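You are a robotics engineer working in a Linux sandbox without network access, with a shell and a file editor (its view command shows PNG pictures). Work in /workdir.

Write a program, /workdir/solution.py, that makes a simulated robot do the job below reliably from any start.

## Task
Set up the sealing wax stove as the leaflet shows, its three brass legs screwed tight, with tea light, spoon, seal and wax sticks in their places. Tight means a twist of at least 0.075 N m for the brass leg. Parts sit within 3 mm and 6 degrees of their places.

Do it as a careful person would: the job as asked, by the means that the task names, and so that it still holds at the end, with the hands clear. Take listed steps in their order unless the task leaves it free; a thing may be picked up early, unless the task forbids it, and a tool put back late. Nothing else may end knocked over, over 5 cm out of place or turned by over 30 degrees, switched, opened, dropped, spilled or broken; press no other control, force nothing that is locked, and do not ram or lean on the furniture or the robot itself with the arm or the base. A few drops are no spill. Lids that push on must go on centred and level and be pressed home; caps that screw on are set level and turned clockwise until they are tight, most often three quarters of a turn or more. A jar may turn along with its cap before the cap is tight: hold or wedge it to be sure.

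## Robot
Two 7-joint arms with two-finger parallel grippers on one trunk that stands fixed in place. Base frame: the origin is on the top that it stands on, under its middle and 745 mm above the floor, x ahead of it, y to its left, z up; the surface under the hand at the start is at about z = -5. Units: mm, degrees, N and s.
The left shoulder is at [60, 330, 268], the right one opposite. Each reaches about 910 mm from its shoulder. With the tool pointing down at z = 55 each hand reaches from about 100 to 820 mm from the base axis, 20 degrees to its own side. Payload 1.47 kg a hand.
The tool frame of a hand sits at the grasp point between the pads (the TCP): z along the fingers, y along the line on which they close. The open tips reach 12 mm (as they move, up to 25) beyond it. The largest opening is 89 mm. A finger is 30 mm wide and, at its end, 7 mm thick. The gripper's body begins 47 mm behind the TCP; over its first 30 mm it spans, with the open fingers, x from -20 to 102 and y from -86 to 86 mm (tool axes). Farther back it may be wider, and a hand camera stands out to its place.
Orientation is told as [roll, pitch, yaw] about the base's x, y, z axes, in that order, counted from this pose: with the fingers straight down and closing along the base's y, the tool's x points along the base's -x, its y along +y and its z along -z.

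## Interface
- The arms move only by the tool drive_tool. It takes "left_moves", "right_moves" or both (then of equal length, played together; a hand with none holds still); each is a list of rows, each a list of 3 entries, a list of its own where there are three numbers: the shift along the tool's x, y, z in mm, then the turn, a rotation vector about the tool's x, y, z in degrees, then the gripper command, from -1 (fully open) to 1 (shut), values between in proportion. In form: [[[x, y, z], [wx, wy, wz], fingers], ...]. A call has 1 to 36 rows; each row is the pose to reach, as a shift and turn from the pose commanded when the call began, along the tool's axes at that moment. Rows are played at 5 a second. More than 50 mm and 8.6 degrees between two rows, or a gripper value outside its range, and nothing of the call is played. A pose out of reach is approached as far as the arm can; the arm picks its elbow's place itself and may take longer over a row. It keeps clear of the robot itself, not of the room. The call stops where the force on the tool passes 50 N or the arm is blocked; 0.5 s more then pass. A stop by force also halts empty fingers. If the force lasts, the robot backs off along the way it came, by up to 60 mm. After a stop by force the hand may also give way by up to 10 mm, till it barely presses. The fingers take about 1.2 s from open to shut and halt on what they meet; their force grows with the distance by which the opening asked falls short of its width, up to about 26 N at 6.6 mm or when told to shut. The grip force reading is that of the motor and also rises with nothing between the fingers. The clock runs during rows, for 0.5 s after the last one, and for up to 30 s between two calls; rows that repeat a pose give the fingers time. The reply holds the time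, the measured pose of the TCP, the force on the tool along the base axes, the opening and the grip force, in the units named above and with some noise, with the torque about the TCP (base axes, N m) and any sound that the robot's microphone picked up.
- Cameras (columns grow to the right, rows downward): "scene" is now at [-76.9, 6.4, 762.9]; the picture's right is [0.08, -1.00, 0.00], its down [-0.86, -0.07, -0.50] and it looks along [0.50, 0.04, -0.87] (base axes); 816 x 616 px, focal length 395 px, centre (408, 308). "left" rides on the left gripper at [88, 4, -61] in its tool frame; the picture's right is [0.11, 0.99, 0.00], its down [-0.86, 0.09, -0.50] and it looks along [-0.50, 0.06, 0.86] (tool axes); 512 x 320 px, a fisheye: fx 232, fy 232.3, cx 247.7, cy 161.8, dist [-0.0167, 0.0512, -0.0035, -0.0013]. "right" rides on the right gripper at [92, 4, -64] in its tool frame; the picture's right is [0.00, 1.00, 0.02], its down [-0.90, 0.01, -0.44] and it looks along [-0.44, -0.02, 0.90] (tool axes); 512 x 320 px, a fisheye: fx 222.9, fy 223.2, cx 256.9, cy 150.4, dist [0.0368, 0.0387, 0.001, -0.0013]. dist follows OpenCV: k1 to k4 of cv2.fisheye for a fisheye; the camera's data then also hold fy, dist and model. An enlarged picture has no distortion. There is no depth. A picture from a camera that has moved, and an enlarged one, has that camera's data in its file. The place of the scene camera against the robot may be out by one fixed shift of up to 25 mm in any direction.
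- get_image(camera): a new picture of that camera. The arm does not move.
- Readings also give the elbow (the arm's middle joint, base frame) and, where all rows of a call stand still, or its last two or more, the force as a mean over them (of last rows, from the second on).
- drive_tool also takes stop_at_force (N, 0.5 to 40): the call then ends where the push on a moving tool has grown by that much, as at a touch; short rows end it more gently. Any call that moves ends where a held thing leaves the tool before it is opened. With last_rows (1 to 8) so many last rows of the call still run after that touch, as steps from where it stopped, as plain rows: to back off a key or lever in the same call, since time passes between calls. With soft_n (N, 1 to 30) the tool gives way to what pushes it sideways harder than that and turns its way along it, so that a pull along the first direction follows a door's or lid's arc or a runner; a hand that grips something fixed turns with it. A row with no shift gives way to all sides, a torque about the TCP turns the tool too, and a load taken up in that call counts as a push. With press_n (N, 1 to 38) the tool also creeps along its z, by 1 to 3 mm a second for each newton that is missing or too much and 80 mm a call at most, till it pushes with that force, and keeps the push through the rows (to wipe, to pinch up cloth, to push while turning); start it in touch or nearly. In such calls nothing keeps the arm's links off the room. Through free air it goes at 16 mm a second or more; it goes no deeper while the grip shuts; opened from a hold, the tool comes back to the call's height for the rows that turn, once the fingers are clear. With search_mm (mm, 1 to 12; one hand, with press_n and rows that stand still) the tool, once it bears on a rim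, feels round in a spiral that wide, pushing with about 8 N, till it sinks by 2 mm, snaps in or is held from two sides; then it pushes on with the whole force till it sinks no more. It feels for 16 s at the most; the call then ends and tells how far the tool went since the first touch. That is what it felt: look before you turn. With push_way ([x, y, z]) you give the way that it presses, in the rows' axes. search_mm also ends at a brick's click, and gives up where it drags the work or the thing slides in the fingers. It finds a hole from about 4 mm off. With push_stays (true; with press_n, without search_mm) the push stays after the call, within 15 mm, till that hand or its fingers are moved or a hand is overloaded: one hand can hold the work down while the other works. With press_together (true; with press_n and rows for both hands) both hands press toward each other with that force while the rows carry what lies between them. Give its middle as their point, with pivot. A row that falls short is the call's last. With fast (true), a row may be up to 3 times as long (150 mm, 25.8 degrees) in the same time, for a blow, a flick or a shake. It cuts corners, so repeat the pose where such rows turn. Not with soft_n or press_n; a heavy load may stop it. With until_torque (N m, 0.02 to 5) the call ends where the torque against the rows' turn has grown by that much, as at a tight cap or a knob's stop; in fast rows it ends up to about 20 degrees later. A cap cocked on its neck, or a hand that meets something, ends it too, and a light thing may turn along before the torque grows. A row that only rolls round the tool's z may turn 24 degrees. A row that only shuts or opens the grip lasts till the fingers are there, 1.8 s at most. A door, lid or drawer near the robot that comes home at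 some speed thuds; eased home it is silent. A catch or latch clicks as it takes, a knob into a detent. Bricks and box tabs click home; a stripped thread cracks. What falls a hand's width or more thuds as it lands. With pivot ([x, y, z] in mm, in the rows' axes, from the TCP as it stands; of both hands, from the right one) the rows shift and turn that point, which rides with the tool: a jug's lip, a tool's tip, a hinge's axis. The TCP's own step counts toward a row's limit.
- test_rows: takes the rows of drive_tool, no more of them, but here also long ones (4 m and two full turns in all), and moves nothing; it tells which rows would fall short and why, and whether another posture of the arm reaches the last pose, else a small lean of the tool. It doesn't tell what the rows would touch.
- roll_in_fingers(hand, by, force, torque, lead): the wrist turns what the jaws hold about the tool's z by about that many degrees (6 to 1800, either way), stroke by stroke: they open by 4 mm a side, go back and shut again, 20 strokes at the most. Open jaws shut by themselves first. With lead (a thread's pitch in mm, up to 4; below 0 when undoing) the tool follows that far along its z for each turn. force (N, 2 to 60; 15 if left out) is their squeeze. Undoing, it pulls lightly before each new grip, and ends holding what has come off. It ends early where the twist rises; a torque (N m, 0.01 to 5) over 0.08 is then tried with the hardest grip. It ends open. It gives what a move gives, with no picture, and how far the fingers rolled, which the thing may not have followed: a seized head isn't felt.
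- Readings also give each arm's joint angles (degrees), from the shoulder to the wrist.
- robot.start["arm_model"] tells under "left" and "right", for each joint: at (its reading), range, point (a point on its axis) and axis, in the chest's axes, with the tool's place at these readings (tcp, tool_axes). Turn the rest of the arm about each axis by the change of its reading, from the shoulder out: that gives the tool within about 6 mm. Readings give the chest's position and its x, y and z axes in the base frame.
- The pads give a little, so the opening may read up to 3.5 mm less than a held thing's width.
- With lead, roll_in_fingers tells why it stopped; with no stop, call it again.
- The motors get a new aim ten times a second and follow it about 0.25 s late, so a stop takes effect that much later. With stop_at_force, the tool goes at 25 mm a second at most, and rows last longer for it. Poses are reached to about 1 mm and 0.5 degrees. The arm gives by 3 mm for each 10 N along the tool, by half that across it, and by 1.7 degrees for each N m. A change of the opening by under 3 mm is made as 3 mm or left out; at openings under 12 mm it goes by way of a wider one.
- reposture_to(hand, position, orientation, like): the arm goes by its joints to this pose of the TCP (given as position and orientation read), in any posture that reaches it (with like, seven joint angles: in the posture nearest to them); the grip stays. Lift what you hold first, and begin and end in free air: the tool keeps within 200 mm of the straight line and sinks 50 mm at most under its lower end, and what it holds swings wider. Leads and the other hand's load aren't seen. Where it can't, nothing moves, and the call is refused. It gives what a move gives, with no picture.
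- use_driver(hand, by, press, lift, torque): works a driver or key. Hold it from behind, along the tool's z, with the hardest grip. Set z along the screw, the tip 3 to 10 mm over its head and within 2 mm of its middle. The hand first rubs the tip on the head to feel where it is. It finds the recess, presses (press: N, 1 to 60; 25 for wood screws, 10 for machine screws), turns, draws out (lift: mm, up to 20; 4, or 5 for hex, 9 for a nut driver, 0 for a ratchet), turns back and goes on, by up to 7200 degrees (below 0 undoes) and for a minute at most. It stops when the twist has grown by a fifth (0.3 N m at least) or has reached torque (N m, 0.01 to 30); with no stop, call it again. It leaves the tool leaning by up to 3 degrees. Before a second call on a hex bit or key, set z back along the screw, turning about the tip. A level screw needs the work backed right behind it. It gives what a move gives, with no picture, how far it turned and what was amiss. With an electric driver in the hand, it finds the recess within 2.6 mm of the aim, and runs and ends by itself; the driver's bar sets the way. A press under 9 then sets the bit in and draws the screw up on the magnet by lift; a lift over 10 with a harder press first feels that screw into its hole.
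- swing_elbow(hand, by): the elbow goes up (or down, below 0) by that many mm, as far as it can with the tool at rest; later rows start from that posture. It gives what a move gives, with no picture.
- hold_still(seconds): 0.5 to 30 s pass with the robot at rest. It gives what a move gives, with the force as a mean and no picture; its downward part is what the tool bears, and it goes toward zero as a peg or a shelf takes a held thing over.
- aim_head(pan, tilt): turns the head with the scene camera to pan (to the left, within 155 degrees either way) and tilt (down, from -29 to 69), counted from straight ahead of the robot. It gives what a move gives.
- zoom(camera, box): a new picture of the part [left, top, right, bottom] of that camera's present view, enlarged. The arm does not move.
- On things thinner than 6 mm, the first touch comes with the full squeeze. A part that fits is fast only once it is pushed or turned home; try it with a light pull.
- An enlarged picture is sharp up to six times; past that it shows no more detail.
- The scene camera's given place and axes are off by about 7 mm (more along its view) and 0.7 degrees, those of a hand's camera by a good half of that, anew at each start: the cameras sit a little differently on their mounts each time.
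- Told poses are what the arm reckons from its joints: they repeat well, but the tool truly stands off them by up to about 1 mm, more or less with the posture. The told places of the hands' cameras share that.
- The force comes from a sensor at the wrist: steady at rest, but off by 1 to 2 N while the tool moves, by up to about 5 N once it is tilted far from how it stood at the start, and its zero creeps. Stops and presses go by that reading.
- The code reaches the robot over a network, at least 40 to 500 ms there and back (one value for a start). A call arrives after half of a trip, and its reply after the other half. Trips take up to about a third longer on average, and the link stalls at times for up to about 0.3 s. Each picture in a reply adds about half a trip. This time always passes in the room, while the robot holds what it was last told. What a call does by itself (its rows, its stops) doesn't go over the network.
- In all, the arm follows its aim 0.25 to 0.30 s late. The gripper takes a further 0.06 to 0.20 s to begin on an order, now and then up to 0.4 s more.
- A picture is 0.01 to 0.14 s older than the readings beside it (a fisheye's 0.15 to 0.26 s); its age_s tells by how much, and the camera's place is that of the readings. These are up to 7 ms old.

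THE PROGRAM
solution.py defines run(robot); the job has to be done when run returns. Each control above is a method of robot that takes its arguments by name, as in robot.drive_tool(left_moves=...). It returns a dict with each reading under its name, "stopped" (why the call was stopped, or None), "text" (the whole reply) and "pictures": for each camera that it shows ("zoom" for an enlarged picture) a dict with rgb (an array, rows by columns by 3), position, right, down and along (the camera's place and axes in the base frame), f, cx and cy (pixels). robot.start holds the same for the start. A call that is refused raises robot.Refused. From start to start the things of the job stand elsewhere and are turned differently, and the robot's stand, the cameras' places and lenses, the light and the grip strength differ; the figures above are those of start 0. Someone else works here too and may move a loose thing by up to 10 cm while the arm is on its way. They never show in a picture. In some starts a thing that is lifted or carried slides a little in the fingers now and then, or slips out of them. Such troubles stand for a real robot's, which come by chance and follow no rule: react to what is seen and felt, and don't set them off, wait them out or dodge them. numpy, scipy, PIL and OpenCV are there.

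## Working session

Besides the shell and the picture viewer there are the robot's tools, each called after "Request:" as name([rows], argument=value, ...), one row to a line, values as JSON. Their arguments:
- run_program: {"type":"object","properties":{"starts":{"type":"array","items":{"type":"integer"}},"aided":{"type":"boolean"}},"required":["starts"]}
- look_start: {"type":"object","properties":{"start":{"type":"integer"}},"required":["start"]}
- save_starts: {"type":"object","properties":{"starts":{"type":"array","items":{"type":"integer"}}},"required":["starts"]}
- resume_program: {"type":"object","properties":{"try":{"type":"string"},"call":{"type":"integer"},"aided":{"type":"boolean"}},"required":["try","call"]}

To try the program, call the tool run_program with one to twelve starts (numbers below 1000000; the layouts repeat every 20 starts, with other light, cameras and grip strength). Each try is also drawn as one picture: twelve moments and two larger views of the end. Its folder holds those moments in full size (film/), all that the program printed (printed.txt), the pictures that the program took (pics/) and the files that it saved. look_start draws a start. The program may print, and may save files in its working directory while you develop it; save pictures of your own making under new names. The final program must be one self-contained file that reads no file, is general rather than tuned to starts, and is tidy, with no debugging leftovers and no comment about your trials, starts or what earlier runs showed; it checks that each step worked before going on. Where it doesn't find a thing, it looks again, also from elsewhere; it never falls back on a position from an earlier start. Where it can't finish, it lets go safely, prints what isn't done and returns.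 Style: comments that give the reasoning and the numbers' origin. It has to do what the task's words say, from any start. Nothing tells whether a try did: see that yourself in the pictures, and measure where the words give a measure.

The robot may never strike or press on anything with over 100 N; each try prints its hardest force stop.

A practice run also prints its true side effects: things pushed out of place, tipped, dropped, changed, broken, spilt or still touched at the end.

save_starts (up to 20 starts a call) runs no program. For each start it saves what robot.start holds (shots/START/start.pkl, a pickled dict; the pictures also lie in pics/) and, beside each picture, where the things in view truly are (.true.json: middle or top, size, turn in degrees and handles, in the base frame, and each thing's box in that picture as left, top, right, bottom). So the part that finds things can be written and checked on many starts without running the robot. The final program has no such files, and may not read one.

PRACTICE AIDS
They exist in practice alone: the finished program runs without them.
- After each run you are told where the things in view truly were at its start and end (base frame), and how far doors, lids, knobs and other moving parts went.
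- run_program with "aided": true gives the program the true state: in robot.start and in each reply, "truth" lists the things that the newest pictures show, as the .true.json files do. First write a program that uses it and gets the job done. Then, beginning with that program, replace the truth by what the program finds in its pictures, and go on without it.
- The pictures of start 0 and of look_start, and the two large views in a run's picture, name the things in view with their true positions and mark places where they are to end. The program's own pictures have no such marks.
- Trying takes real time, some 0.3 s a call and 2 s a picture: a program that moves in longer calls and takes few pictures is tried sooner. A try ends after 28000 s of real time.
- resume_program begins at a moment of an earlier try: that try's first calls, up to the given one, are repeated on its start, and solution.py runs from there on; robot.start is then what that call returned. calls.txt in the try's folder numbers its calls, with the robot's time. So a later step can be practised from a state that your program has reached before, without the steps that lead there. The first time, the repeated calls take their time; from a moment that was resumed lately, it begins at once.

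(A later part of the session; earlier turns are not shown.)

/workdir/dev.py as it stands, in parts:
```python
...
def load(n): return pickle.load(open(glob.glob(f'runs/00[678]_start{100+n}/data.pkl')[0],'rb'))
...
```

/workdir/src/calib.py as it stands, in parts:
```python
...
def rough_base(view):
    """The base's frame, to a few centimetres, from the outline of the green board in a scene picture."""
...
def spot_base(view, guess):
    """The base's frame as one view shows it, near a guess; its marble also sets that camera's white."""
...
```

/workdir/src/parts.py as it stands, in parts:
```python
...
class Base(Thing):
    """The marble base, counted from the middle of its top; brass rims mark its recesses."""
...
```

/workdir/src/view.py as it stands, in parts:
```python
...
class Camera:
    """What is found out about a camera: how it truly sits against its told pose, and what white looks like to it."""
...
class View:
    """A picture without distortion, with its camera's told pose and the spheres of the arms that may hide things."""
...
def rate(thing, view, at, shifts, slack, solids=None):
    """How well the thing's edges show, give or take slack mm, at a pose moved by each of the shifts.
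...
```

View /workdir/pics/m.png

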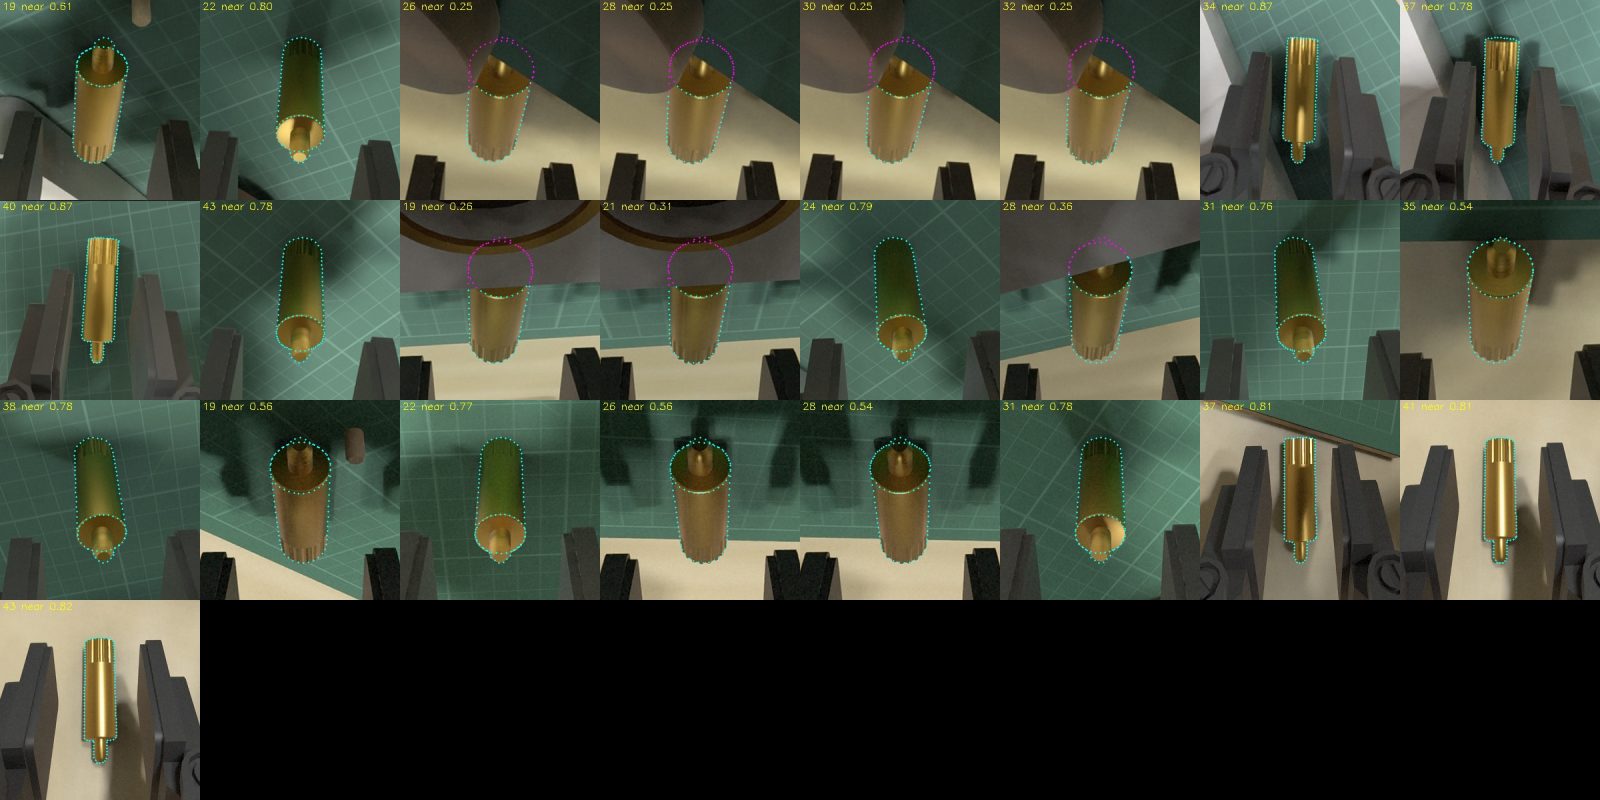

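Request:
save_starts(starts=[124,140,141,142,143,144,145,146,147,148,149,150,151,152,153,154,155,156,157,158])

```text
shots/124: start.pkl, pics/000_scene.true.json, pics/000_right.true.json, pics/000_left.true.json
shots/140: start.pkl, pics/000_scene.true.json, pics/000_right.true.json, pics/000_left.true.json
shots/141: start.pkl, pics/000_scene.true.json, pics/000_right.true.json, pics/000_left.true.json
shots/142: start.pkl, pics/000_scene.true.json, pics/000_right.true.json, pics/000_left.true.json
shots/143: start.pkl, pics/000_scene.true.json, pics/000_right.true.json, pics/000_left.true.json
shots/144: start.pkl, pics/000_scene.true.json, pics/000_right.true.json, pics/000_left.true.json
shots/145: start.pkl, pics/000_scene.true.json, pics/000_right.true.json, pics/000_left.true.json
shots/146: start.pkl, pics/000_scene.true.json, pics/000_right.true.json, pics/000_left.true.json
shots/147: start.pkl, pics/000_scene.true.json, pics/000_right.true.json, pics/000_left.true.json
shots/148: start.pkl, pics/000_scene.true.json, pics/000_right.true.json, pics/000_left.true.json
shots/149: start.pkl, pics/000_scene.true.json, pics/000_right.true.json, pics/000_left.true.json
shots/150: start.pkl, pics/000_scene.true.json, pics/000_right.true.json, pics/000_left.true.json
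shots/151: start.pkl, pics/000_scene.true.json, pics/000_right.true.json, pics/000_left.true.json
shots/152: start.pkl, pics/000_scene.true.json, pics/000_right.true.json, pics/000_left.true.json
shots/153: start.pkl, pics/000_scene.true.json, pics/000_right.true.json, pics/000_left.true.json
shots/154: start.pkl, pics/000_scene.true.json, pics/000_right.true.json, pics/000_left.true.json
shots/155: start.pkl, pics/000_scene.true.json, pics/000_right.true.json, pics/000_left.true.json
shots/156: start.pkl, pics/000_scene.true.json, pics/000_right.true.json, pics/000_left.true.json
shots/157: start.pkl, pics/000_scene.true.json, pics/000_right.true.json, pics/000_left.true.json
shots/158: start.pkl, pics/000_scene.true.json, pics/000_right.true.json, pics/000_left.true.json
```

```bash
cd /workdir && cat mont.py; ls runs/014_start139/pics | grep png | awk -F_ '$1>=0' | sed -n '55,100p' | tr '\n' ' '; grep -n "zoom" runs/014_start139/calls.txt | awk '{print NR, $0}' | sed -n '52,66p'; grep -A3 -B3 "^#235 TROUBLE" runs/014_start139/log.txt | cut -c1-200
```

```text
import sys, cv2, numpy as np
def mont(ims, cols, out, w=None, labels=None):
    ims=[cv2.imread(i) if isinstance(i,str) else i for i in ims]
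    if w: ims=[cv2.resize(i,(w,int(i.shape[0]*w/i.shape[1])),interpolation=cv2.INTER_AREA if w<i.shape[1] else cv2.INTER_CUBIC) for i in ims]
    H=max(i.shape[0] for i in ims); W=max(i.shape[1] for i in ims)
    rows=(len(ims)+cols-1)//cols
    M=np.zeros((rows*H,cols*W,3),np.uint8)
    for k,i in enumerate(ims):
        if i.ndim==2: i=cv2.cvtColor(i,cv2.COLOR_GRAY2BGR)
        M[k//cols*H:k//cols*H+i.shape[0],k%cols*W:k%cols*W+i.shape[1]]=i
        if labels: cv2.putText(M,str(labels[k]),(k%cols*W+4,k//cols*H+16),0,0.5,(0,255,255),1)
    cv2.imwrite(out,M)
if __name__=='__main__':
    f=sys.argv[4:]
    mont(f,int(sys.argv[2]),sys.argv[1],int(sys.argv[3]) or None,['/'.join(x.split('/')[-3::2]) for x in f])
126_zoom.png 130_zoom.png 133_zoom.png 140_zoom.png 153_zoom.png 154_zoom.png 158_zoom.png 190_zoom.png 194_zoom.png 195_zoom.png 198_zoom.png 202_zoom.png 209_zoom.png 213_zoom.png 217_zoom.png 220_zoom.png 226_zoom.png 238_zoom.png 239_zoom.png 247_zoom.png 252_zoom.png 256_zoom.png 263_zoom.png 270_zoom.png 271_zoom.png 272_zoom.png 273_zoom.png 274_zoom.png 275_zoom.png 276_zoom.png 282_zoom.png 286_zoom.png 290_zoom.png 293_zoom.png 296_zoom.png 299_zoom.png 305_zoom.png 308_zoom.png 312_zoom.png 314_zoom.png 317_zoom.png 318_zoom.png 319_zoom.png 320_zoom.png 321_zoom.png 322_zoom.png 52 237:237 610.9 s zoom
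53 238:238 611.1 s zoom
54 239:239 611.2 s zoom
55 240:240 611.5 s zoom
56 241:241 611.6 s zoom
57 242:242 611.8 s zoom
58 243:243 612.0 s zoom
59 248:248 626.0 s zoom
60 252:252 631.5 s zoom
61 256:256 636.1 s zoom
62 259:259 642.1 s zoom
63 262:262 646.6 s zoom
64 265:265 650.8 s zoom
65 270:270 658.1 s zoom
66 273:273 662.2 s zoom
    233 drive l 605.5 [383.7, 150.5, 48.9] [0.1, 0.1, 120.7] F [0.3, 0.0, 0.3] [0.01, 0.03, 0.0] w 29.6 0.0 q7 -30.5   
    234 drive l 607.2 [383.7, 150.5, 49.0] [0.1, 0.1, 120.7] F [0.2, 0.0, 0.5] [0.02, 0.04, 0.0] w 14.1 25.3 q7 -30.5   
    235 drive l 609.0 [383.4, 150.4, 80.7] [0.0, 0.1, 120.7] F [0.2, 0.3, -0.5] [-0.04, 0.02, 0.0] w 5.6 5.7 q7 -30.4  ['stopped in row 8 (left hand): the held thing left the tool'] S
#235 TROUBLE the brass leg slipped out of the fingers
    236 repos l 610.8 [410.3, 330.1, 326.5] [-0.2, 0.2, 149.4] F [0.2, 0.1, -0.3] [-0.01, 0.02, 0.0] w 5.6 26.4 q7 -30.4 dq 0  
    244 repos r 618.1 [405.4, -136.7, 259.6] [-0.3, 0.2, -160.2] F [0.5, -0.1, 0.0] [0.01, 0.05, 0.02] w 88.8 0.0 q7 9.2 dq 1  
    245 drive r 621.2 [357.8, -44.4, 224.3] [-0.3, 0.3, -124.9] F [0.3, -0.1, 0.4] [0.0, 0.03, 0.01] w 88.8 0.1 q7 -12.7   
```

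```bash
cd /workdir && python mont.py pics/m.png 5 320 shots/124/pics/000_scene.png shots/1[45]?/pics/000_scene.png && cat > x1.py <<'E'
from dev import *
import os
for d in sorted(glob.glob('shots/*'),key=lambda d:int(d[6:])):
    st=pickle.load(open(d+'/start.pkl','rb')); T={t['name']:t for t in __import__('json').load(open(d+'/pics/000_scene.true.json'))} if 0 else None
    cam=Camera('scene',st['pictures']['scene']); v=View(cam.lens,cam)
    c=v.colours.reshape(-1,3); m=(c[:,0]<-.12)&(c[:,2]>-2.5)
    try:
        g=rough_base(v); at=spot_base(v,g); r=rate(Base('b',.96),v,at,[0,0,0],3)[0]
        print(d,'mat',np.percentile(c[m],[15,50,85],axis=0).T.round(2).tolist(),m.sum(),'white',np.exp(cam.white).round(),'r %.2f'%r,(at-g)[:2,3].round())
    except Trouble as e: print(d,'mat',np.percentile(c[m],[15,50,85],axis=0).T.round(2).tolist(),m.sum(),e)
E
python x1.py
```

```text
shots/0 mat [[-0.4, -0.39, -0.35], [-0.29, -0.27, -0.25], [-1.08, -0.85, -0.75]] 28973 white [180. 177. 156.] r 0.37 [ 5. -7.]
shots/1 mat [[-0.51, -0.49, -0.44], [-0.16, -0.14, -0.13], [-0.87, -0.72, -0.66]] 20663 white [178. 179. 172.] r 0.36 [-0.  1.]
shots/2 mat [[-0.55, -0.53, -0.47], [-0.2, -0.19, -0.17], [-0.7, -0.51, -0.46]] 26419 white [209. 212. 196.] r 0.52 [ 1. -2.]
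shots/3 mat [[-0.48, -0.47, -0.42], [-0.17, -0.16, -0.15], [-0.93, -0.8, -0.74]] 20787 white [167. 171. 164.] r 0.49 [ 1. -1.]
shots/4 mat [[-0.41, -0.4, -0.37], [-0.12, -0.11, -0.1], [-0.89, -0.79, -0.74]] 29285 white [172. 168. 163.] r 0.46 [0. 1.]
shots/5 mat [[-0.49, -0.46, -0.4], [-0.31, -0.28, -0.26], [-0.92, -0.75, -0.67]] 19913 white [178. 179. 160.] r 0.49 [-0.  0.]
shots/6 mat [[-0.43, -0.42, -0.37], [-0.18, -0.17, -0.16], [-0.89, -0.79, -0.73]] 18389 white [190. 183. 175.] r 0.53 [2. 1.]
shots/7 mat [[-0.5, -0.48, -0.4], [-0.28, -0.26, -0.24], [-0.89, -0.69, -0.6]] 17643 white [174. 177. 164.] r 0.51 [3. 0.]
shots/8 mat [[-0.48, -0.45, -0.14], [-0.19, -0.17, 0.07], [-1.0, -0.74, -0.64]] 51819 white [170. 187. 171.] r 0.50 [2. 0.]
shots/9 mat [[-0.54, -0.53, -0.29], [-0.16, -0.14, -0.13], [-1.11, -0.87, -0.8]] 32592 white [147. 156. 152.] r 0.47 [3. 4.]
shots/10 mat [[-0.46, -0.44, -0.39], [-0.19, -0.17, -0.16], [-1.17, -0.88, -0.78]] 28987 white [179. 165. 163.] r 0.52 [ 2. -1.]
shots/11 mat [[-0.47, -0.45, -0.4], [-0.22, -0.2, -0.19], [-1.05, -0.82, -0.75]] 32128 white [170. 173. 170.] r 0.50 [2. 0.]
shots/12 mat [[-0.4, -0.39, -0.35], [-0.23, -0.21, -0.19], [-0.93, -0.8, -0.73]] 23586 white [181. 176. 167.] r 0.51 [4. 1.]
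shots/13 mat [[-0.47, -0.45, -0.41], [-0.13, -0.11, -0.11], [-0.98, -0.87, -0.81]] 25872 white [174. 172. 171.] r 0.46 [3. 4.]
shots/14 mat [[-0.49, -0.46, -0.4], [-0.2, -0.18, -0.17], [-0.85, -0.74, -0.68]] 19231 white [186. 182. 171.] r 0.47 [4. 6.]
shots/15 mat [[-0.45, -0.43, -0.38], [-0.31, -0.29, -0.27], [-0.84, -0.73, -0.66]] 29652 white [178. 176. 154.] r 0.51 [3. 0.]
shots/16 mat [[-0.49, -0.47, -0.42], [-0.29, -0.27, -0.25], [-1.1, -0.85, -0.75]] 20949 white [169. 169. 149.] r 0.51 [ -1. -36.]
shots/17 mat [[-0.44, -0.42, -0.39], [-0.11, -0.09, -0.08], [-1.05, -0.84, -0.79]] 25753 white [166. 158. 170.] r 0.50 [2. 0.]
shots/18 mat [[-0.43, -0.41, -0.37], [-0.15, -0.13, -0.12], [-0.98, -0.87, -0.8]] 31337 white [164. 162. 156.] r 0.50 [1. 2.]
shots/19 mat [[-0.42, -0.4, -0.35], [-0.19, -0.17, -0.16], [-0.94, -0.84, -0.78]] 16798 white [176. 161. 159.] r 0.39 [ 0. -1.]Traceback (most recent call last):
  File "/workdir/x1.py", line 8, in <module>
    g=rough_base(v); at=spot_base(v,g); r=rate(Base('b',.96),v,at,[0,0,0],3)[0]
  File "src/calib.py", line 17, in rough_base
    raise Trouble("the green board is not in view")
dev.Trouble: the green board is not in view

During handling of the above exception, another exception occurred:

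Traceback (most recent call last):
  File "/workdir/x1.py", line 10, in <module>
    except Trouble as e: print(d,'mat',np.percentile(c[m],[15,50,85],axis=0).T.round(2).tolist(),m.sum(),e)
                                       ~~~~~~~~~~~~~^^^^^^^^^^^^^^^^^^^^^^^^
IndexError: index -1 is out of bounds for axis 0 with size 0
```

View /workdir/pics/m.png

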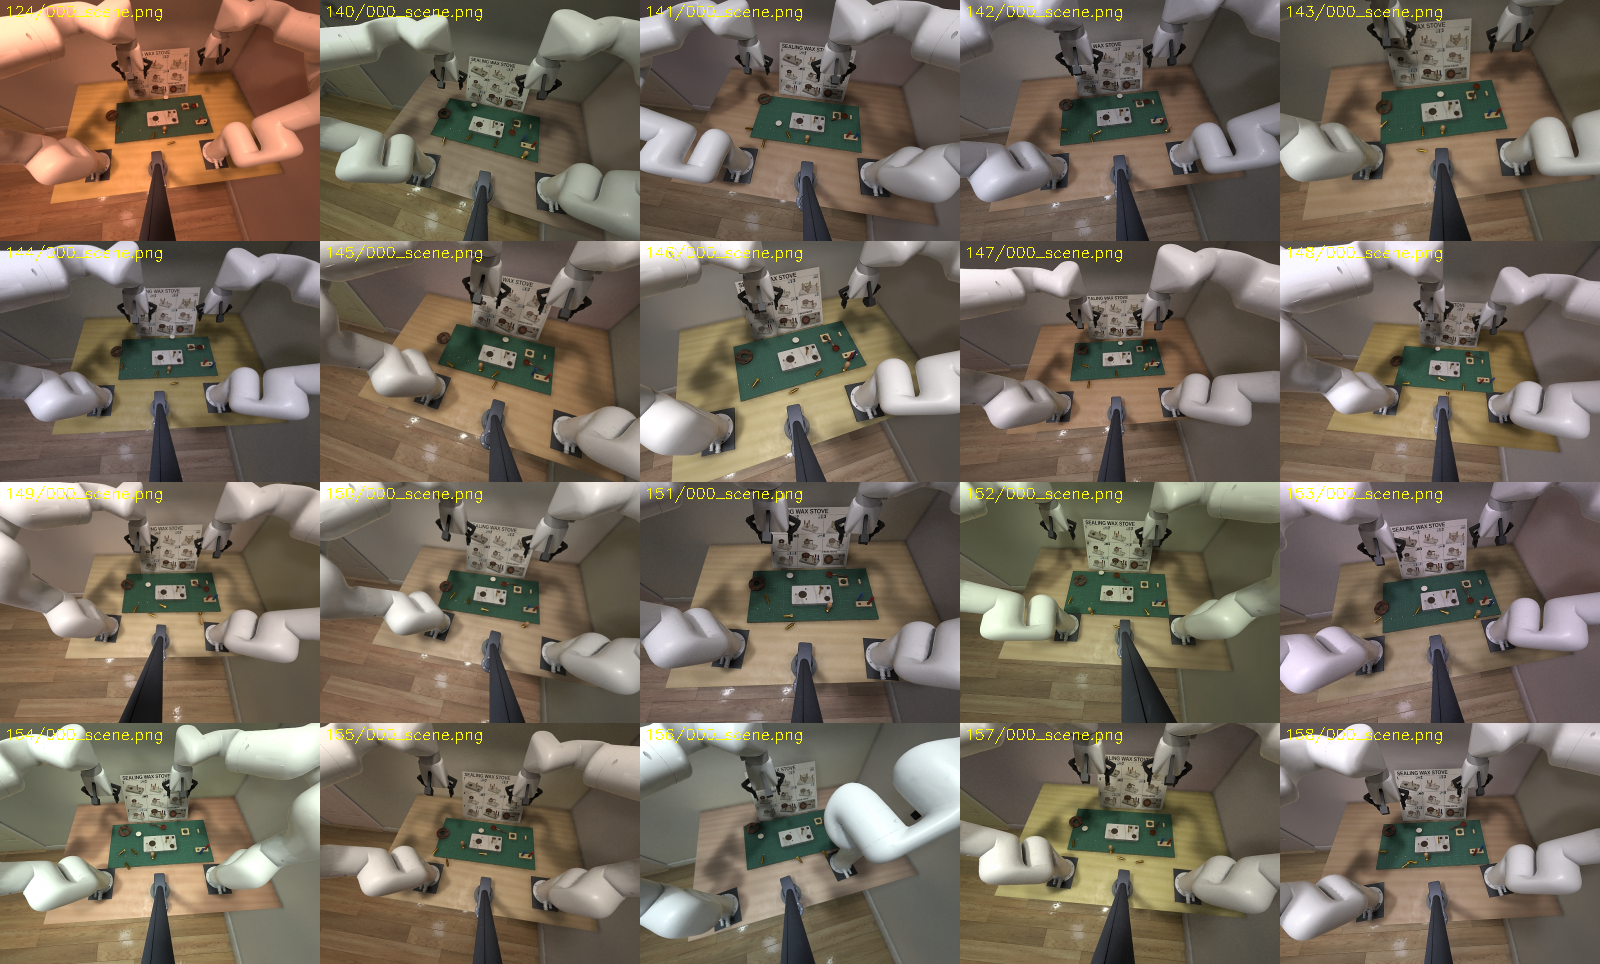

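Request:
save_starts(starts=[160,161,162,163,164,165,166,167,168,169,170,171,172,173,174,175,176,177,178,179])

```text
shots/160: start.pkl, pics/000_scene.true.json, pics/000_right.true.json, pics/000_left.true.json
shots/161: start.pkl, pics/000_scene.true.json, pics/000_right.true.json, pics/000_left.true.json
shots/162: start.pkl, pics/000_scene.true.json, pics/000_right.true.json, pics/000_left.true.json
shots/163: start.pkl, pics/000_scene.true.json, pics/000_right.true.json, pics/000_left.true.json
shots/164: start.pkl, pics/000_scene.true.json, pics/000_right.true.json, pics/000_left.true.json
shots/165: start.pkl, pics/000_scene.true.json, pics/000_right.true.json, pics/000_left.true.json
shots/166: start.pkl, pics/000_scene.true.json, pics/000_right.true.json, pics/000_left.true.json
shots/167: start.pkl, pics/000_scene.true.json, pics/000_right.true.json, pics/000_left.true.json
shots/168: start.pkl, pics/000_scene.true.json, pics/000_right.true.json, pics/000_left.true.json
shots/169: start.pkl, pics/000_scene.true.json, pics/000_right.true.json, pics/000_left.true.json
shots/170: start.pkl, pics/000_scene.true.json, pics/000_right.true.json, pics/000_left.true.json
shots/171: start.pkl, pics/000_scene.true.json, pics/000_right.true.json, pics/000_left.true.json
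shots/172: start.pkl, pics/000_scene.true.json, pics/000_right.true.json, pics/000_left.true.json
shots/173: start.pkl, pics/000_scene.true.json, pics/000_right.true.json, pics/000_left.true.json
shots/174: start.pkl, pics/000_scene.true.json, pics/000_right.true.json, pics/000_left.true.json
shots/175: start.pkl, pics/000_scene.true.json, pics/000_right.true.json, pics/000_left.true.json
shots/176: start.pkl, pics/000_scene.true.json, pics/000_right.true.json, pics/000_left.true.json
shots/177: start.pkl, pics/000_scene.true.json, pics/000_right.true.json, pics/000_left.true.json
shots/178: start.pkl, pics/000_scene.true.json, pics/000_right.true.json, pics/000_left.true.json
shots/179: start.pkl, pics/000_scene.true.json, pics/000_right.true.json, pics/000_left.true.json
```

Request:
save_starts(starts=[180,181,182,183,184,185,186,187,188,189,190,191,192,193,194,195,196,197,198,199])

```text
shots/180: start.pkl, pics/000_scene.true.json, pics/000_right.true.json, pics/000_left.true.json
shots/181: start.pkl, pics/000_scene.true.json, pics/000_right.true.json, pics/000_left.true.json
shots/182: start.pkl, pics/000_scene.true.json, pics/000_right.true.json, pics/000_left.true.json
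shots/183: start.pkl, pics/000_scene.true.json, pics/000_right.true.json, pics/000_left.true.json
shots/184: start.pkl, pics/000_scene.true.json, pics/000_right.true.json, pics/000_left.true.json
shots/185: start.pkl, pics/000_scene.true.json, pics/000_right.true.json, pics/000_left.true.json
shots/186: start.pkl, pics/000_scene.true.json, pics/000_right.true.json, pics/000_left.true.json
shots/187: start.pkl, pics/000_scene.true.json, pics/000_right.true.json, pics/000_left.true.json
shots/188: start.pkl, pics/000_scene.true.json, pics/000_right.true.json, pics/000_left.true.json
shots/189: start.pkl, pics/000_scene.true.json, pics/000_right.true.json, pics/000_left.true.json
shots/190: start.pkl, pics/000_scene.true.json, pics/000_right.true.json, pics/000_left.true.json
shots/191: start.pkl, pics/000_scene.true.json, pics/000_right.true.json, pics/000_left.true.json
shots/192: start.pkl, pics/000_scene.true.json, pics/000_right.true.json, pics/000_left.true.json
shots/193: start.pkl, pics/000_scene.true.json, pics/000_right.true.json, pics/000_left.true.json
shots/194: start.pkl, pics/000_scene.true.json, pics/000_right.true.json, pics/000_left.true.json
shots/195: start.pkl, pics/000_scene.true.json, pics/000_right.true.json, pics/000_left.true.json
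shots/196: start.pkl, pics/000_scene.true.json, pics/000_right.true.json, pics/000_left.true.json
shots/197: start.pkl, pics/000_scene.true.json, pics/000_right.true.json, pics/000_left.true.json
shots/198: start.pkl, pics/000_scene.true.json, pics/000_right.true.json, pics/000_left.true.json
shots/199: start.pkl, pics/000_scene.true.json, pics/000_right.true.json, pics/000_left.true.json
```

Request:
save_starts(starts=[200,201,202,203,204,205,206,207,208,209,210,211,212,213,214,215,216,217,218,219])

```text
shots/200: start.pkl, pics/000_scene.true.json, pics/000_right.true.json, pics/000_left.true.json
shots/201: start.pkl, pics/000_scene.true.json, pics/000_right.true.json, pics/000_left.true.json
shots/202: start.pkl, pics/000_scene.true.json, pics/000_right.true.json, pics/000_left.true.json
shots/203: start.pkl, pics/000_scene.true.json, pics/000_right.true.json, pics/000_left.true.json
shots/204: start.pkl, pics/000_scene.true.json, pics/000_right.true.json, pics/000_left.true.json
shots/205: start.pkl, pics/000_scene.true.json, pics/000_right.true.json, pics/000_left.true.json
shots/206: start.pkl, pics/000_scene.true.json, pics/000_right.true.json, pics/000_left.true.json
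shots/207: start.pkl, pics/000_scene.true.json, pics/000_right.true.json, pics/000_left.true.json
shots/208: start.pkl, pics/000_scene.true.json, pics/000_right.true.json, pics/000_left.true.json
shots/209: start.pkl, pics/000_scene.true.json, pics/000_right.true.json, pics/000_left.true.json
shots/210: start.pkl, pics/000_scene.true.json, pics/000_right.true.json, pics/000_left.true.json
shots/211: start.pkl, pics/000_scene.true.json, pics/000_right.true.json, pics/000_left.true.json
shots/212: start.pkl, pics/000_scene.true.json, pics/000_right.true.json, pics/000_left.true.json
shots/213: start.pkl, pics/000_scene.true.json, pics/000_right.true.json, pics/000_left.true.json
shots/214: start.pkl, pics/000_scene.true.json, pics/000_right.true.json, pics/000_left.true.json
shots/215: start.pkl, pics/000_scene.true.json, pics/000_right.true.json, pics/000_left.true.json
shots/216: start.pkl, pics/000_scene.true.json, pics/000_right.true.json, pics/000_left.true.json
shots/217: start.pkl, pics/000_scene.true.json, pics/000_right.true.json, pics/000_left.true.json
shots/218: start.pkl, pics/000_scene.true.json, pics/000_right.true.json, pics/000_left.true.json
shots/219: start.pkl, pics/000_scene.true.json, pics/000_right.true.json, pics/000_left.true.json
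```

```bash
cd /workdir && python mont.py pics/m.png 10 160 shots/1[6-9]?/pics/000_scene.png shots/2[01]?/pics/000_scene.png && python mont.py pics/m2.png 10 160 shots/124/pics/000_left.png shots/1[4-9]?/pics/000_left.png shots/2[01]?/pics/000_left.png
```

```text
(no output)
```

View /workdir/pics/m.png

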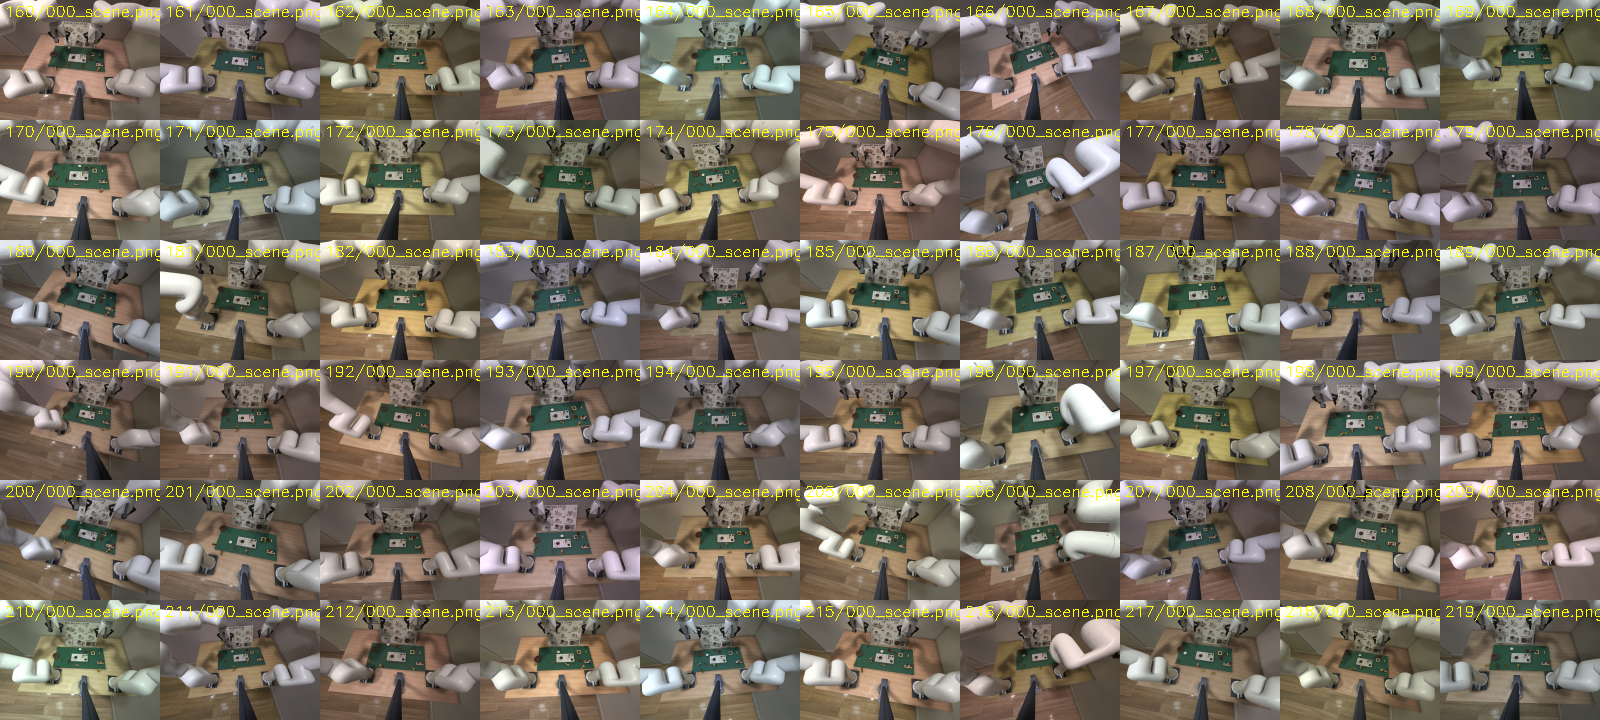

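View /workdir/pics/m2.png

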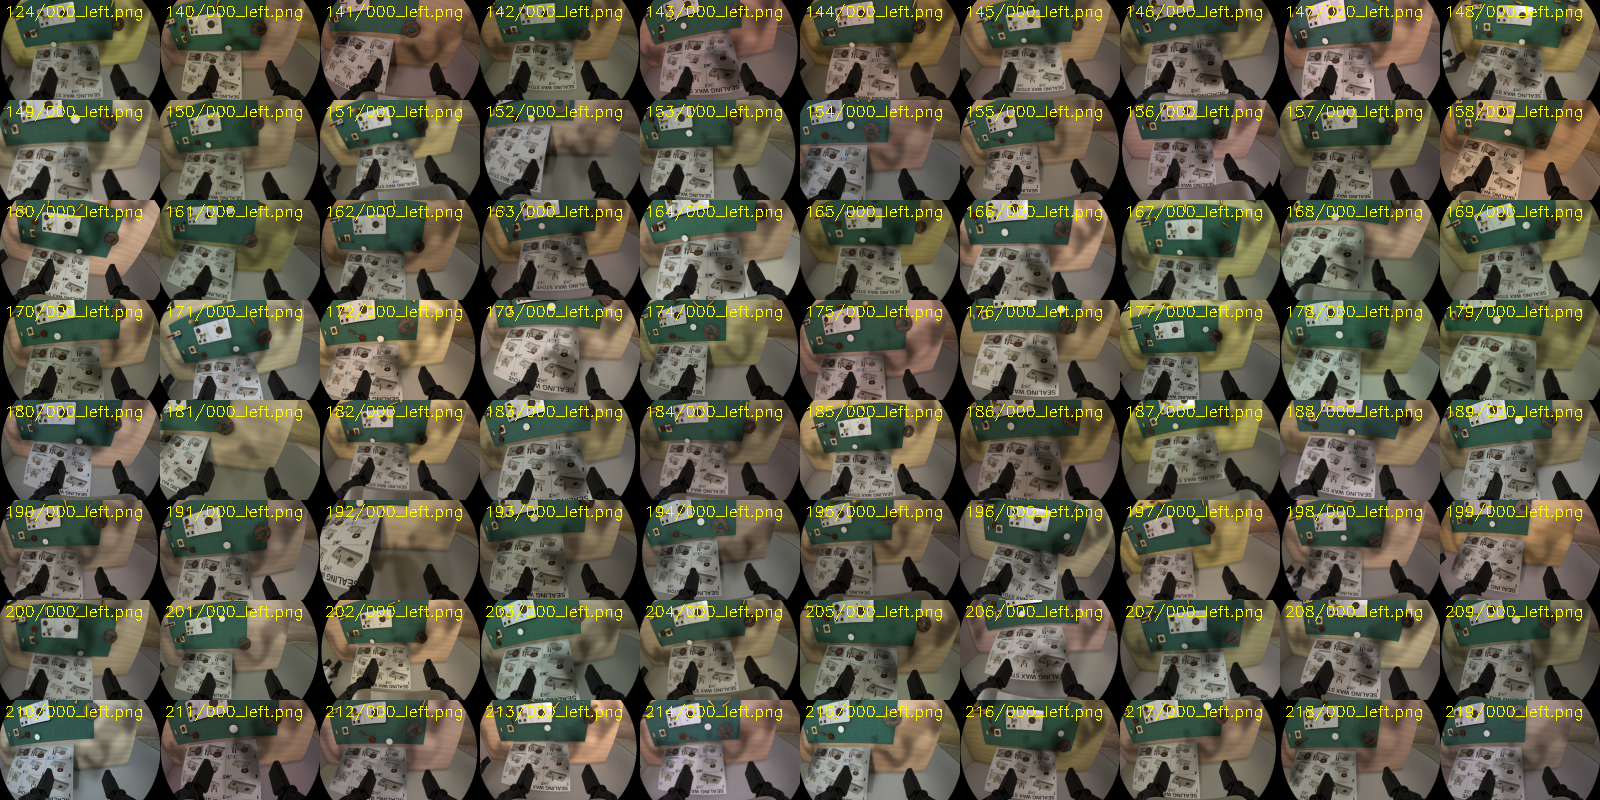

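```bash
cd /workdir && cat > x2.py <<'E'
import re,glob,sys
for d in sorted(glob.glob(f'runs/{sys.argv[1]}_start*')):
    out=[];cur=None
    for l in open(d+'/log.txt'):
        m=re.match(r'#\d+ pick (\w+ ?\w*) ',l)
        if m: name=m.group(1).replace('brass ','')[:4]; cur=None; armed=True
        m=re.match(r'\s+\d+ \w+ \w ([\d.]+) \[([^\]]*)\].* w ([\d.]+) ([\d.]+)',l)
        if m and 'name' in dir():
            t=float(m.group(1)); z=float(m.group(2).split(',')[2])
            if cur is None and armed and float(m.group(4))>10: cur=[t,z,z,t]
            elif cur: cur[2]=max(cur[2],z); cur[3]=t
        if cur and ('slipped' in l or '] held' in l or 'line up' in l):
            out.append('%s %.0f%s'%(name,cur[2]-cur[1],' SLIP@%.0fs'%(cur[3]-cur[0]) if 'slipped' in l else '')); cur=None; armed=False
        if cur and m and l.split()[2]!=hand: cur[2]=keep
        if m and (cur is None): hand=l.split()[2]
        if cur: keep=cur[2]
    armed=False
    print(d[-3:],' | '.join(out))
E
python x2.py 014; for s in 120 121 123 129 132 135 136; do echo == $s; grep -E "^#[0-9]+ (zero|twist)|roll_ " runs/014_start$s/log.txt | sed -E 's/^ +[0-9]+ roll_.*q7 [-0-9.]+ //; s/#[0-9]+ (zero|twist) \[ *[-0-9.]+ +[-0-9.]+ +([-0-9.]+) *\]/\1 \2/' | tr '\n' ' ' | sed 's/twist //g' | cut -c1-800; echo; done; grep "roll keys" runs/014_start120/log.txt | head -1
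```

```text
120 leg 274 | leg 117 | leg 302 | leg 116 | leg 113 | leg 117 | tea  106 | stov 159 | spoo 159 | seal 108 | red  125 | blue 108
121 leg 81 | leg 37 SLIP@2s | leg 114 | leg 79 | leg 82 | leg 115 | leg 88 SLIP@11s | leg 79 | leg 85 SLIP@4s | leg 114 | tea  105 | stov 80 SLIP@4s | stov 18 SLIP@2s | stov 154 | spoo 155 | seal 106 | red  105 | blue 105
123 leg 78 | leg 115 | leg 350 | leg 115
124 
126 
128 
129 leg 82 | leg 272 | leg 116 | leg 79 | leg 118 | leg 116 | leg 273 | leg 116 | tea  107 | stov 159 | spoo 160 | seal 92 | seal 304 | seal 106 | red  106 | blue 110
132 leg 279 | leg 116 | leg 79 | leg 82 | leg 116
133 leg 82 | leg 117 | leg 19 SLIP@2s | leg 76 | leg 69 | leg 117 | tea  106 | stov 162 | spoo 73 SLIP@3s | spoo 18 SLIP@2s | spoo 167
135 leg 87 | leg 116
136 leg 78 | leg 116 | leg 251 | leg 136 SLIP@7s | leg 79 | leg 116
139 leg 78 | leg 115 | leg 80 | leg 32 SLIP@2s | leg 71 SLIP@5s | leg 130 SLIP@7s | tea  105 | stov 154 | stov 104 | stov 103 | stov 105 | spoo 156 | seal 109 | red  109 | blue 105
== 120
 ['fingers rolled: 990.0', 'strokes: 8', 'stopped: the at the wrist rose to the torque asked for'] S zero -0.01 0.06 0.04 0.03 0.01  ['fingers rolled: 980.0', 'strokes: 6']   ['fingers rolled: 10.0', 'strokes: 2', 'stopped: the at the wrist rose to the torque asked for'] S zero -0.02 0.08 0. 0. 0.  ['fingers rolled: 990.0', 'strokes: 8', 'stopped: the at the wrist rose to the torque asked for'] S zero -0.03 0.08 0.04 0.04 0.03 

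== 121
 ['fingers rolled: 820.0', 'strokes: 7', 'stopped: the at the wrist rose to the torque asked for'] S zero 0.01 0.05 0.05 0.04 0.04  ['fingers rolled: 827.0', 'strokes: 7', 'stopped: the at the wrist rose to the torque asked for'] S zero 0. 0.08 0.06 0.05 0.05  ['fingers rolled: 820.0', 'strokes: 7', 'stopped: the at the wrist rose to the torque asked for'] S zero -0.01 0.09 0.07 0.05 0.05 

== 123
 ['fingers rolled: 990.0', 'strokes: 7']   ['fingers rolled: 31.0', 'strokes: 2', 'stopped: the at the wrist rose to the torque asked for'] S zero 0.02 0.07 0.06 0.05 0.04  ['fingers rolled: 1001.0', 'strokes: 8', 'stopped: the at the wrist rose to the torque asked for'] S zero 0.02 0.1 0.05 0.05 0.04 

== 129
 ['fingers rolled: 922.0', 'strokes: 8', 'stopped: the at the wrist rose to the torque asked for'] S zero -0.03 0.03 0.02 0.01 0.  ['fingers rolled: 890.0', 'strokes: 6']   ['fingers rolled: 41.0', 'strokes: 2', 'stopped: the at the wrist rose to the torque asked for'] S zero 0.02 0.09 0.07 0.07 0.06  ['fingers rolled: 880.0', 'strokes: 6']   ['fingers rolled: 84.0', 'strokes: 3', 'stopped: the at the wrist rose to the torque asked for'] S zero 0.03 0.08 0.06 0.05 0.04 

== 132
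 ['fingers rolled: 783.0', 'strokes: 7', 'stopped: the at the wrist rose to the torque asked for'] S zero -0.01 0.08 0.05 0.04 0.04  ['fingers rolled: 802.0', 'strokes: 7', 'stopped: the at the wrist rose to the torque asked for'] S zero 0. 0.12 0.07 0.05 0.03 

== 135
 ['fingers rolled: 1060.0', 'strokes: 7']   ['fingers rolled: 1.0', 'strokes: 2', 'stopped: the at the wrist rose to the torque asked for'] S zero 0. 0.06 0.05 0.04 0.05 

== 136
 ['fingers rolled: 954.0', 'strokes: 8', 'stopped: the at the wrist rose to the torque asked for'] S zero 0. 0.14 0.06 0.06 0.05  ['fingers rolled: 960.0', 'strokes: 8', 'stopped: the at the wrist rose to the torque asked for'] S zero 0. 0.09 0.07 0.06 0.04 

#171 roll keys ['stopped', 'text', 'time_s', 'chest position', 'chest axes', 'head pan, tilt', 'fingers rolled', 'strokes', 'truth', 'pictures'] the twist at the wrist rose to the torque asked for
```

```bash
cd /workdir && cat runs/014_start1{20,21,29,39,33}/log.txt | grep -E "\] seated|seated\?" | paste - - | sed -E 's/#[0-9]+ \[[0-9]+\] seated //; s/\[[^]]*\] tilt [0-9.]+ //; s/#[0-9]+ seated\?/vs seat/' | tr -s ' ' | sort | cut -c1-110; cat runs/014_start1*/log.txt | grep -E "put .* True|short of seat" | sed -E 's/#[0-9]+ put (.*) True.*/\n\1:/; s/#[0-9]+ short of seat//' | tr '\n' ' ' | sed -E 's/  ([a-z ]+:)/\n\1/g' | sort | awk -F: '{a[$1]=a[$1] " |" $2} END {for (k in a) print k, a[k]}' | tr -s ' '
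```

```text
blue wax stick 0.66 err [ 0.6 -0.1 -0.1] tt 0	vs seat [-0.04 0.8 -0.34] 0.84
blue wax stick 0.72 err [-0.9 0.2 -1.3] tt 0	vs seat [ 0.05 0.55 -1.37] 0.79
blue wax stick 0.74 err [-0.1 1. 0.1] tt 0	vs seat [-0.68 0.24 -0.55] 2.84
blue wax stick 0.75 err [-0.2 0.3 0.5] tt 0	vs seat [0.23 0.69 0.09] 0.49
brass leg 0.48 err [ 0.8 -0.4 1.6] tt 0	vs seat [ 0.22 -0.42 1.22] 0.12
brass leg 0.49 err [-0.5 0.2 0.5] tt 0	vs seat [0.09 0.26 0.39] 0.38
brass leg 0.49 err [0.6 0.5 1.6] tt 0	vs seat [-0.2 0.24 1.07] 0.17
brass leg 0.50 err [0.4 0.5 1.3] tt 0	vs seat [-0.18 -0.04 0.94] 0.26
brass leg 0.51 err [ 0.2 -0.2 1. ] tt 0	vs seat [0.13 0.36 0.87] 0.50
brass leg 0.52 err [ 0.5 -0.3 1.5] tt 0	vs seat [-0.24 0.23 1.16] 0.78
brass leg 0.52 err [ 0.6 -1.4 1.4] tt 0	vs seat [-0.08 -0.62 1.1 ] 3.37
brass leg 0.52 err [-0.1 0.2 1.4] tt 0	vs seat [-0.99 0.7 1.08] 0.31
brass leg 0.52 err [-0.2 -1.2 0.2] tt 0	vs seat [-0.42 -0.53 0.06] 2.64
brass leg 0.53 err [ 0.4 -0.3 1.1] tt 0	vs seat [-0.08 0.4 0.81] 1.54
brass leg 0.54 err [0.4 0.1 1.4] tt 0	vs seat [-0.1 0.92 1.15] 0.24
brass leg 0.55 err [0. 0.8 1.6] tt 0	vs seat [-0.13 0.76 1.34] 2.90
red wax stick 0.51 err [ 1.1 -0.1 -0. ] tt 0	vs seat [ 0.9 1.31 -0.23] 1.17
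red wax stick 0.55 err [ 0. -0.7 -1.1] tt 0	vs seat [ 0.08 0.37 -1.19] 2.79
red wax stick 0.62 err [-0.2 -0.3 0.4] tt 0	vs seat [-0.59 0.71 0.01] 1.19
red wax stick 0.69 err [-0.1 -0.1 0.3] tt 0	vs seat [-0.93 -0.17 -0.33] 2.77
seal 0.56 err [-0.6 0.1 0. ] tt 0	vs seat [-0.56 0.57 -0.42] 0.01
seal 0.59 err [-0.7 0.8 0.3] tt 0	vs seat [-1.1 0.25 0.11] 2.34
seal 0.60 err [ 0.6 -0.2 0.2] tt 0	vs seat [ 0.47 -0.29 0.09] 0.24
seal 0.62 err [-0.1 0.9 0.8] tt 0	vs seat [-0.28 0.8 0.49] 2.24
spoon 0.16 err [-3.6 2.4 11. ] tt 40	vs seat [0.51 0.27 6.23] 2.18
spoon 0.55 err [ 0.1 0.1 -0. ] tt 0	vs seat [-0.41 0.62 -0.64] 1.16
spoon 0.56 err [0.4 0.7 0.4] tt 1	vs seat [-0.71 0.04 -1.37] 1.16
spoon 0.57 err [ 0.1 -0.2 0.2] tt 0	vs seat [ 0.25 0.12 -0.86] 1.74
spoon 0.58 err [ 0.9 -0. 1.6] tt 0	vs seat [0.48 1.27 0.14] 0.54
stove ring 0.10 err [0.5 0.2 7.4] tt 51	vs seat [ 0.74 -0.42 -1.86] 1.85
stove ring 0.23 err [ 0.4 -1.1 7.4] tt 25	vs seat [-0.1 -0.13 -3.31] 4.72
stove ring 0.23 err [-0. -1.4 7.6] tt 23	vs seat [-0.55 -0.43 -2.11] 6.43
stove ring 0.32 err [ 1.1 -2.6 7.2] tt 26	vs seat [-0.38 -0.63 -4.56] 9.13
stove ring 0.36 err [ 0.7 -0.5 2.7] tt 23	vs seat [-0.77 0.46 -6.99] 12.36
stove ring 0.53 err [ 0.2 -0.2 0.3] tt 0	vs seat [-0.34 1.18 0.25] 0.59
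stove ring 0.57 err [-0.1 -0.9 1.1] tt 0	vs seat [-0.73 0.1 0.48] 0.50
stove ring 0.60 err [-0.3 -0.2 -0.2] tt 0	vs seat [ 0.46 -0.44 0.09] 0.34
tea light 0.47 err [ 0.2 -0. 0.2] tt 0	vs seat [-0.32 -0.08 0.56] 0.90
tea light 0.47 err [0.6 0.5 0.3] tt 0	vs seat [ 0.87 -1.13 0.92] 0.15
tea light 0.51 err [0.1 0.5 0.1] tt 0	vs seat [-0.16 0.26 0.48] 0.58
tea light 0.52 err [-0.1 -0.3 0.4] tt 0	vs seat [0.28 0.72 1.04] 0.15
tea light 0.55 err [0.2 0.3 1. ] tt 0	vs seat [-0.26 0.75 1.37] 0.28
blue wax stick | -0.01 | -0.34 | 0.01 | 0.03 
brass leg | | 2.30 | 2.41 | 2.49 | 2.52 | 2.60 | 2.72 | 2.76 | 2.77 | 2.93 | 2.97 | 3.04 | 3.10 | 3.14 | 3.18 | 3.26 | 3.28 | 3.43 | 3.54
tea light | 0.48 | 0.61 | 0.84 | 1.02 | 1.27
red wax stick | -0.13 | -0.39 | 12.47 after search -0.23 | 13.05 after search -0.05
spoon | -0.29 | -0.99 | -0.99 | -1.31 | -1.46
seal | -0.07 | -0.17 | 0.04 | 0.04
 brass leg | 3.09
stove ring | -0.10 | -0.25 | -0.91 | -1.71 | 0.09 | 0.16 | 0.40 | 0.51
```

```bash
cd /workdir && for s in 120 121 123 135 136 139; do grep -A7 -E "^#[0-9]+ zero" runs/014_start$s/log.txt | sed -E 's/^ +[0-9]+ drive.* F \[[^]]*\] \[[^,]*, [^,]*, ([^]]*)\] w [0-9.]+ ([0-9.]+) q7 [-0-9.]+ *(.{0,12}).*/\1\3/; s/#[0-9]+ zero \[ *[-0-9.]+ +[-0-9.]+ +([-0-9.]+) *\]/zero \1:/' | tr '\n' ' '; echo; done; cat runs/01[34]_start*/log.txt | grep -iE "sound|heard|crack|thud|click" | grep -v found | sed -E 's/.*q7//' | cut -c1-150 | sort | uniq -c | head; cat runs/0*/log.txt | grep "roll_" | sed -E "s/.*'strokes: [0-9]+'//" | sort | uniq -c; ls runs/014_start120; cat runs/014_start120/printed.txt | head
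```

```text
zero -0.01: -0.01 0.13 0.14 0.11 0.11 0.14 0.11 -- zero -0.02: -0.02 0.1 0.09 0.13 0.11 0.12 0.16 -- zero -0.03: -0.03 -0.11['stopped in -0.16['stopped in -0.14['stopped in -0.14['stopped in 0.08 0.15 
zero 0.01: 0.0 0.12 0.12 0.16 0.15 0.14 0.16 -- zero 0.: 0.06 0.11 0.15 0.15 0.11 0.15 0.14 -- zero -0.01: -0.01 0.12 0.09 0.17 0.12 0.12 0.15 
zero 0.02: 0.03 0.14 0.14 0.11 0.16 0.12 0.14 -- zero 0.02: 0.04 0.15 0.13 0.16 0.16 0.12 0.13 
zero 0.: 0.02 0.16 0.1 0.12 0.15 0.09 0.12 
zero 0.: 0.0 0.13 0.09 0.18 0.17 0.12 0.2 -- zero 0.: -0.01 0.13 0.12 0.17 0.15 0.2 0.16 
zero 0.: 0.0 0.12 0.12 0.1 0.15 0.1 0.11 
      1  -53.8 dq 0 ['heard: thud', 'stopped (left hand): the held thing left the tool'] S
      1  -63.9 dq 1 ['heard: thud', 'stopped (left hand): the held thing left the tool'] S
      1  45.8 dq 11 ['heard: thud', 'stopped (left hand): the held thing left the tool'] S
      1 , 'stopped: the twist at the wrist rose to the torque asked for']
     25 , 'stopped: the twist at the wrist rose to the torque asked for'] S
      1 ]
      7 ] 
calls.txt
film
film.png
keep.pkl
log.txt
pics
printed.txt
shots.pkl
solution.py
```

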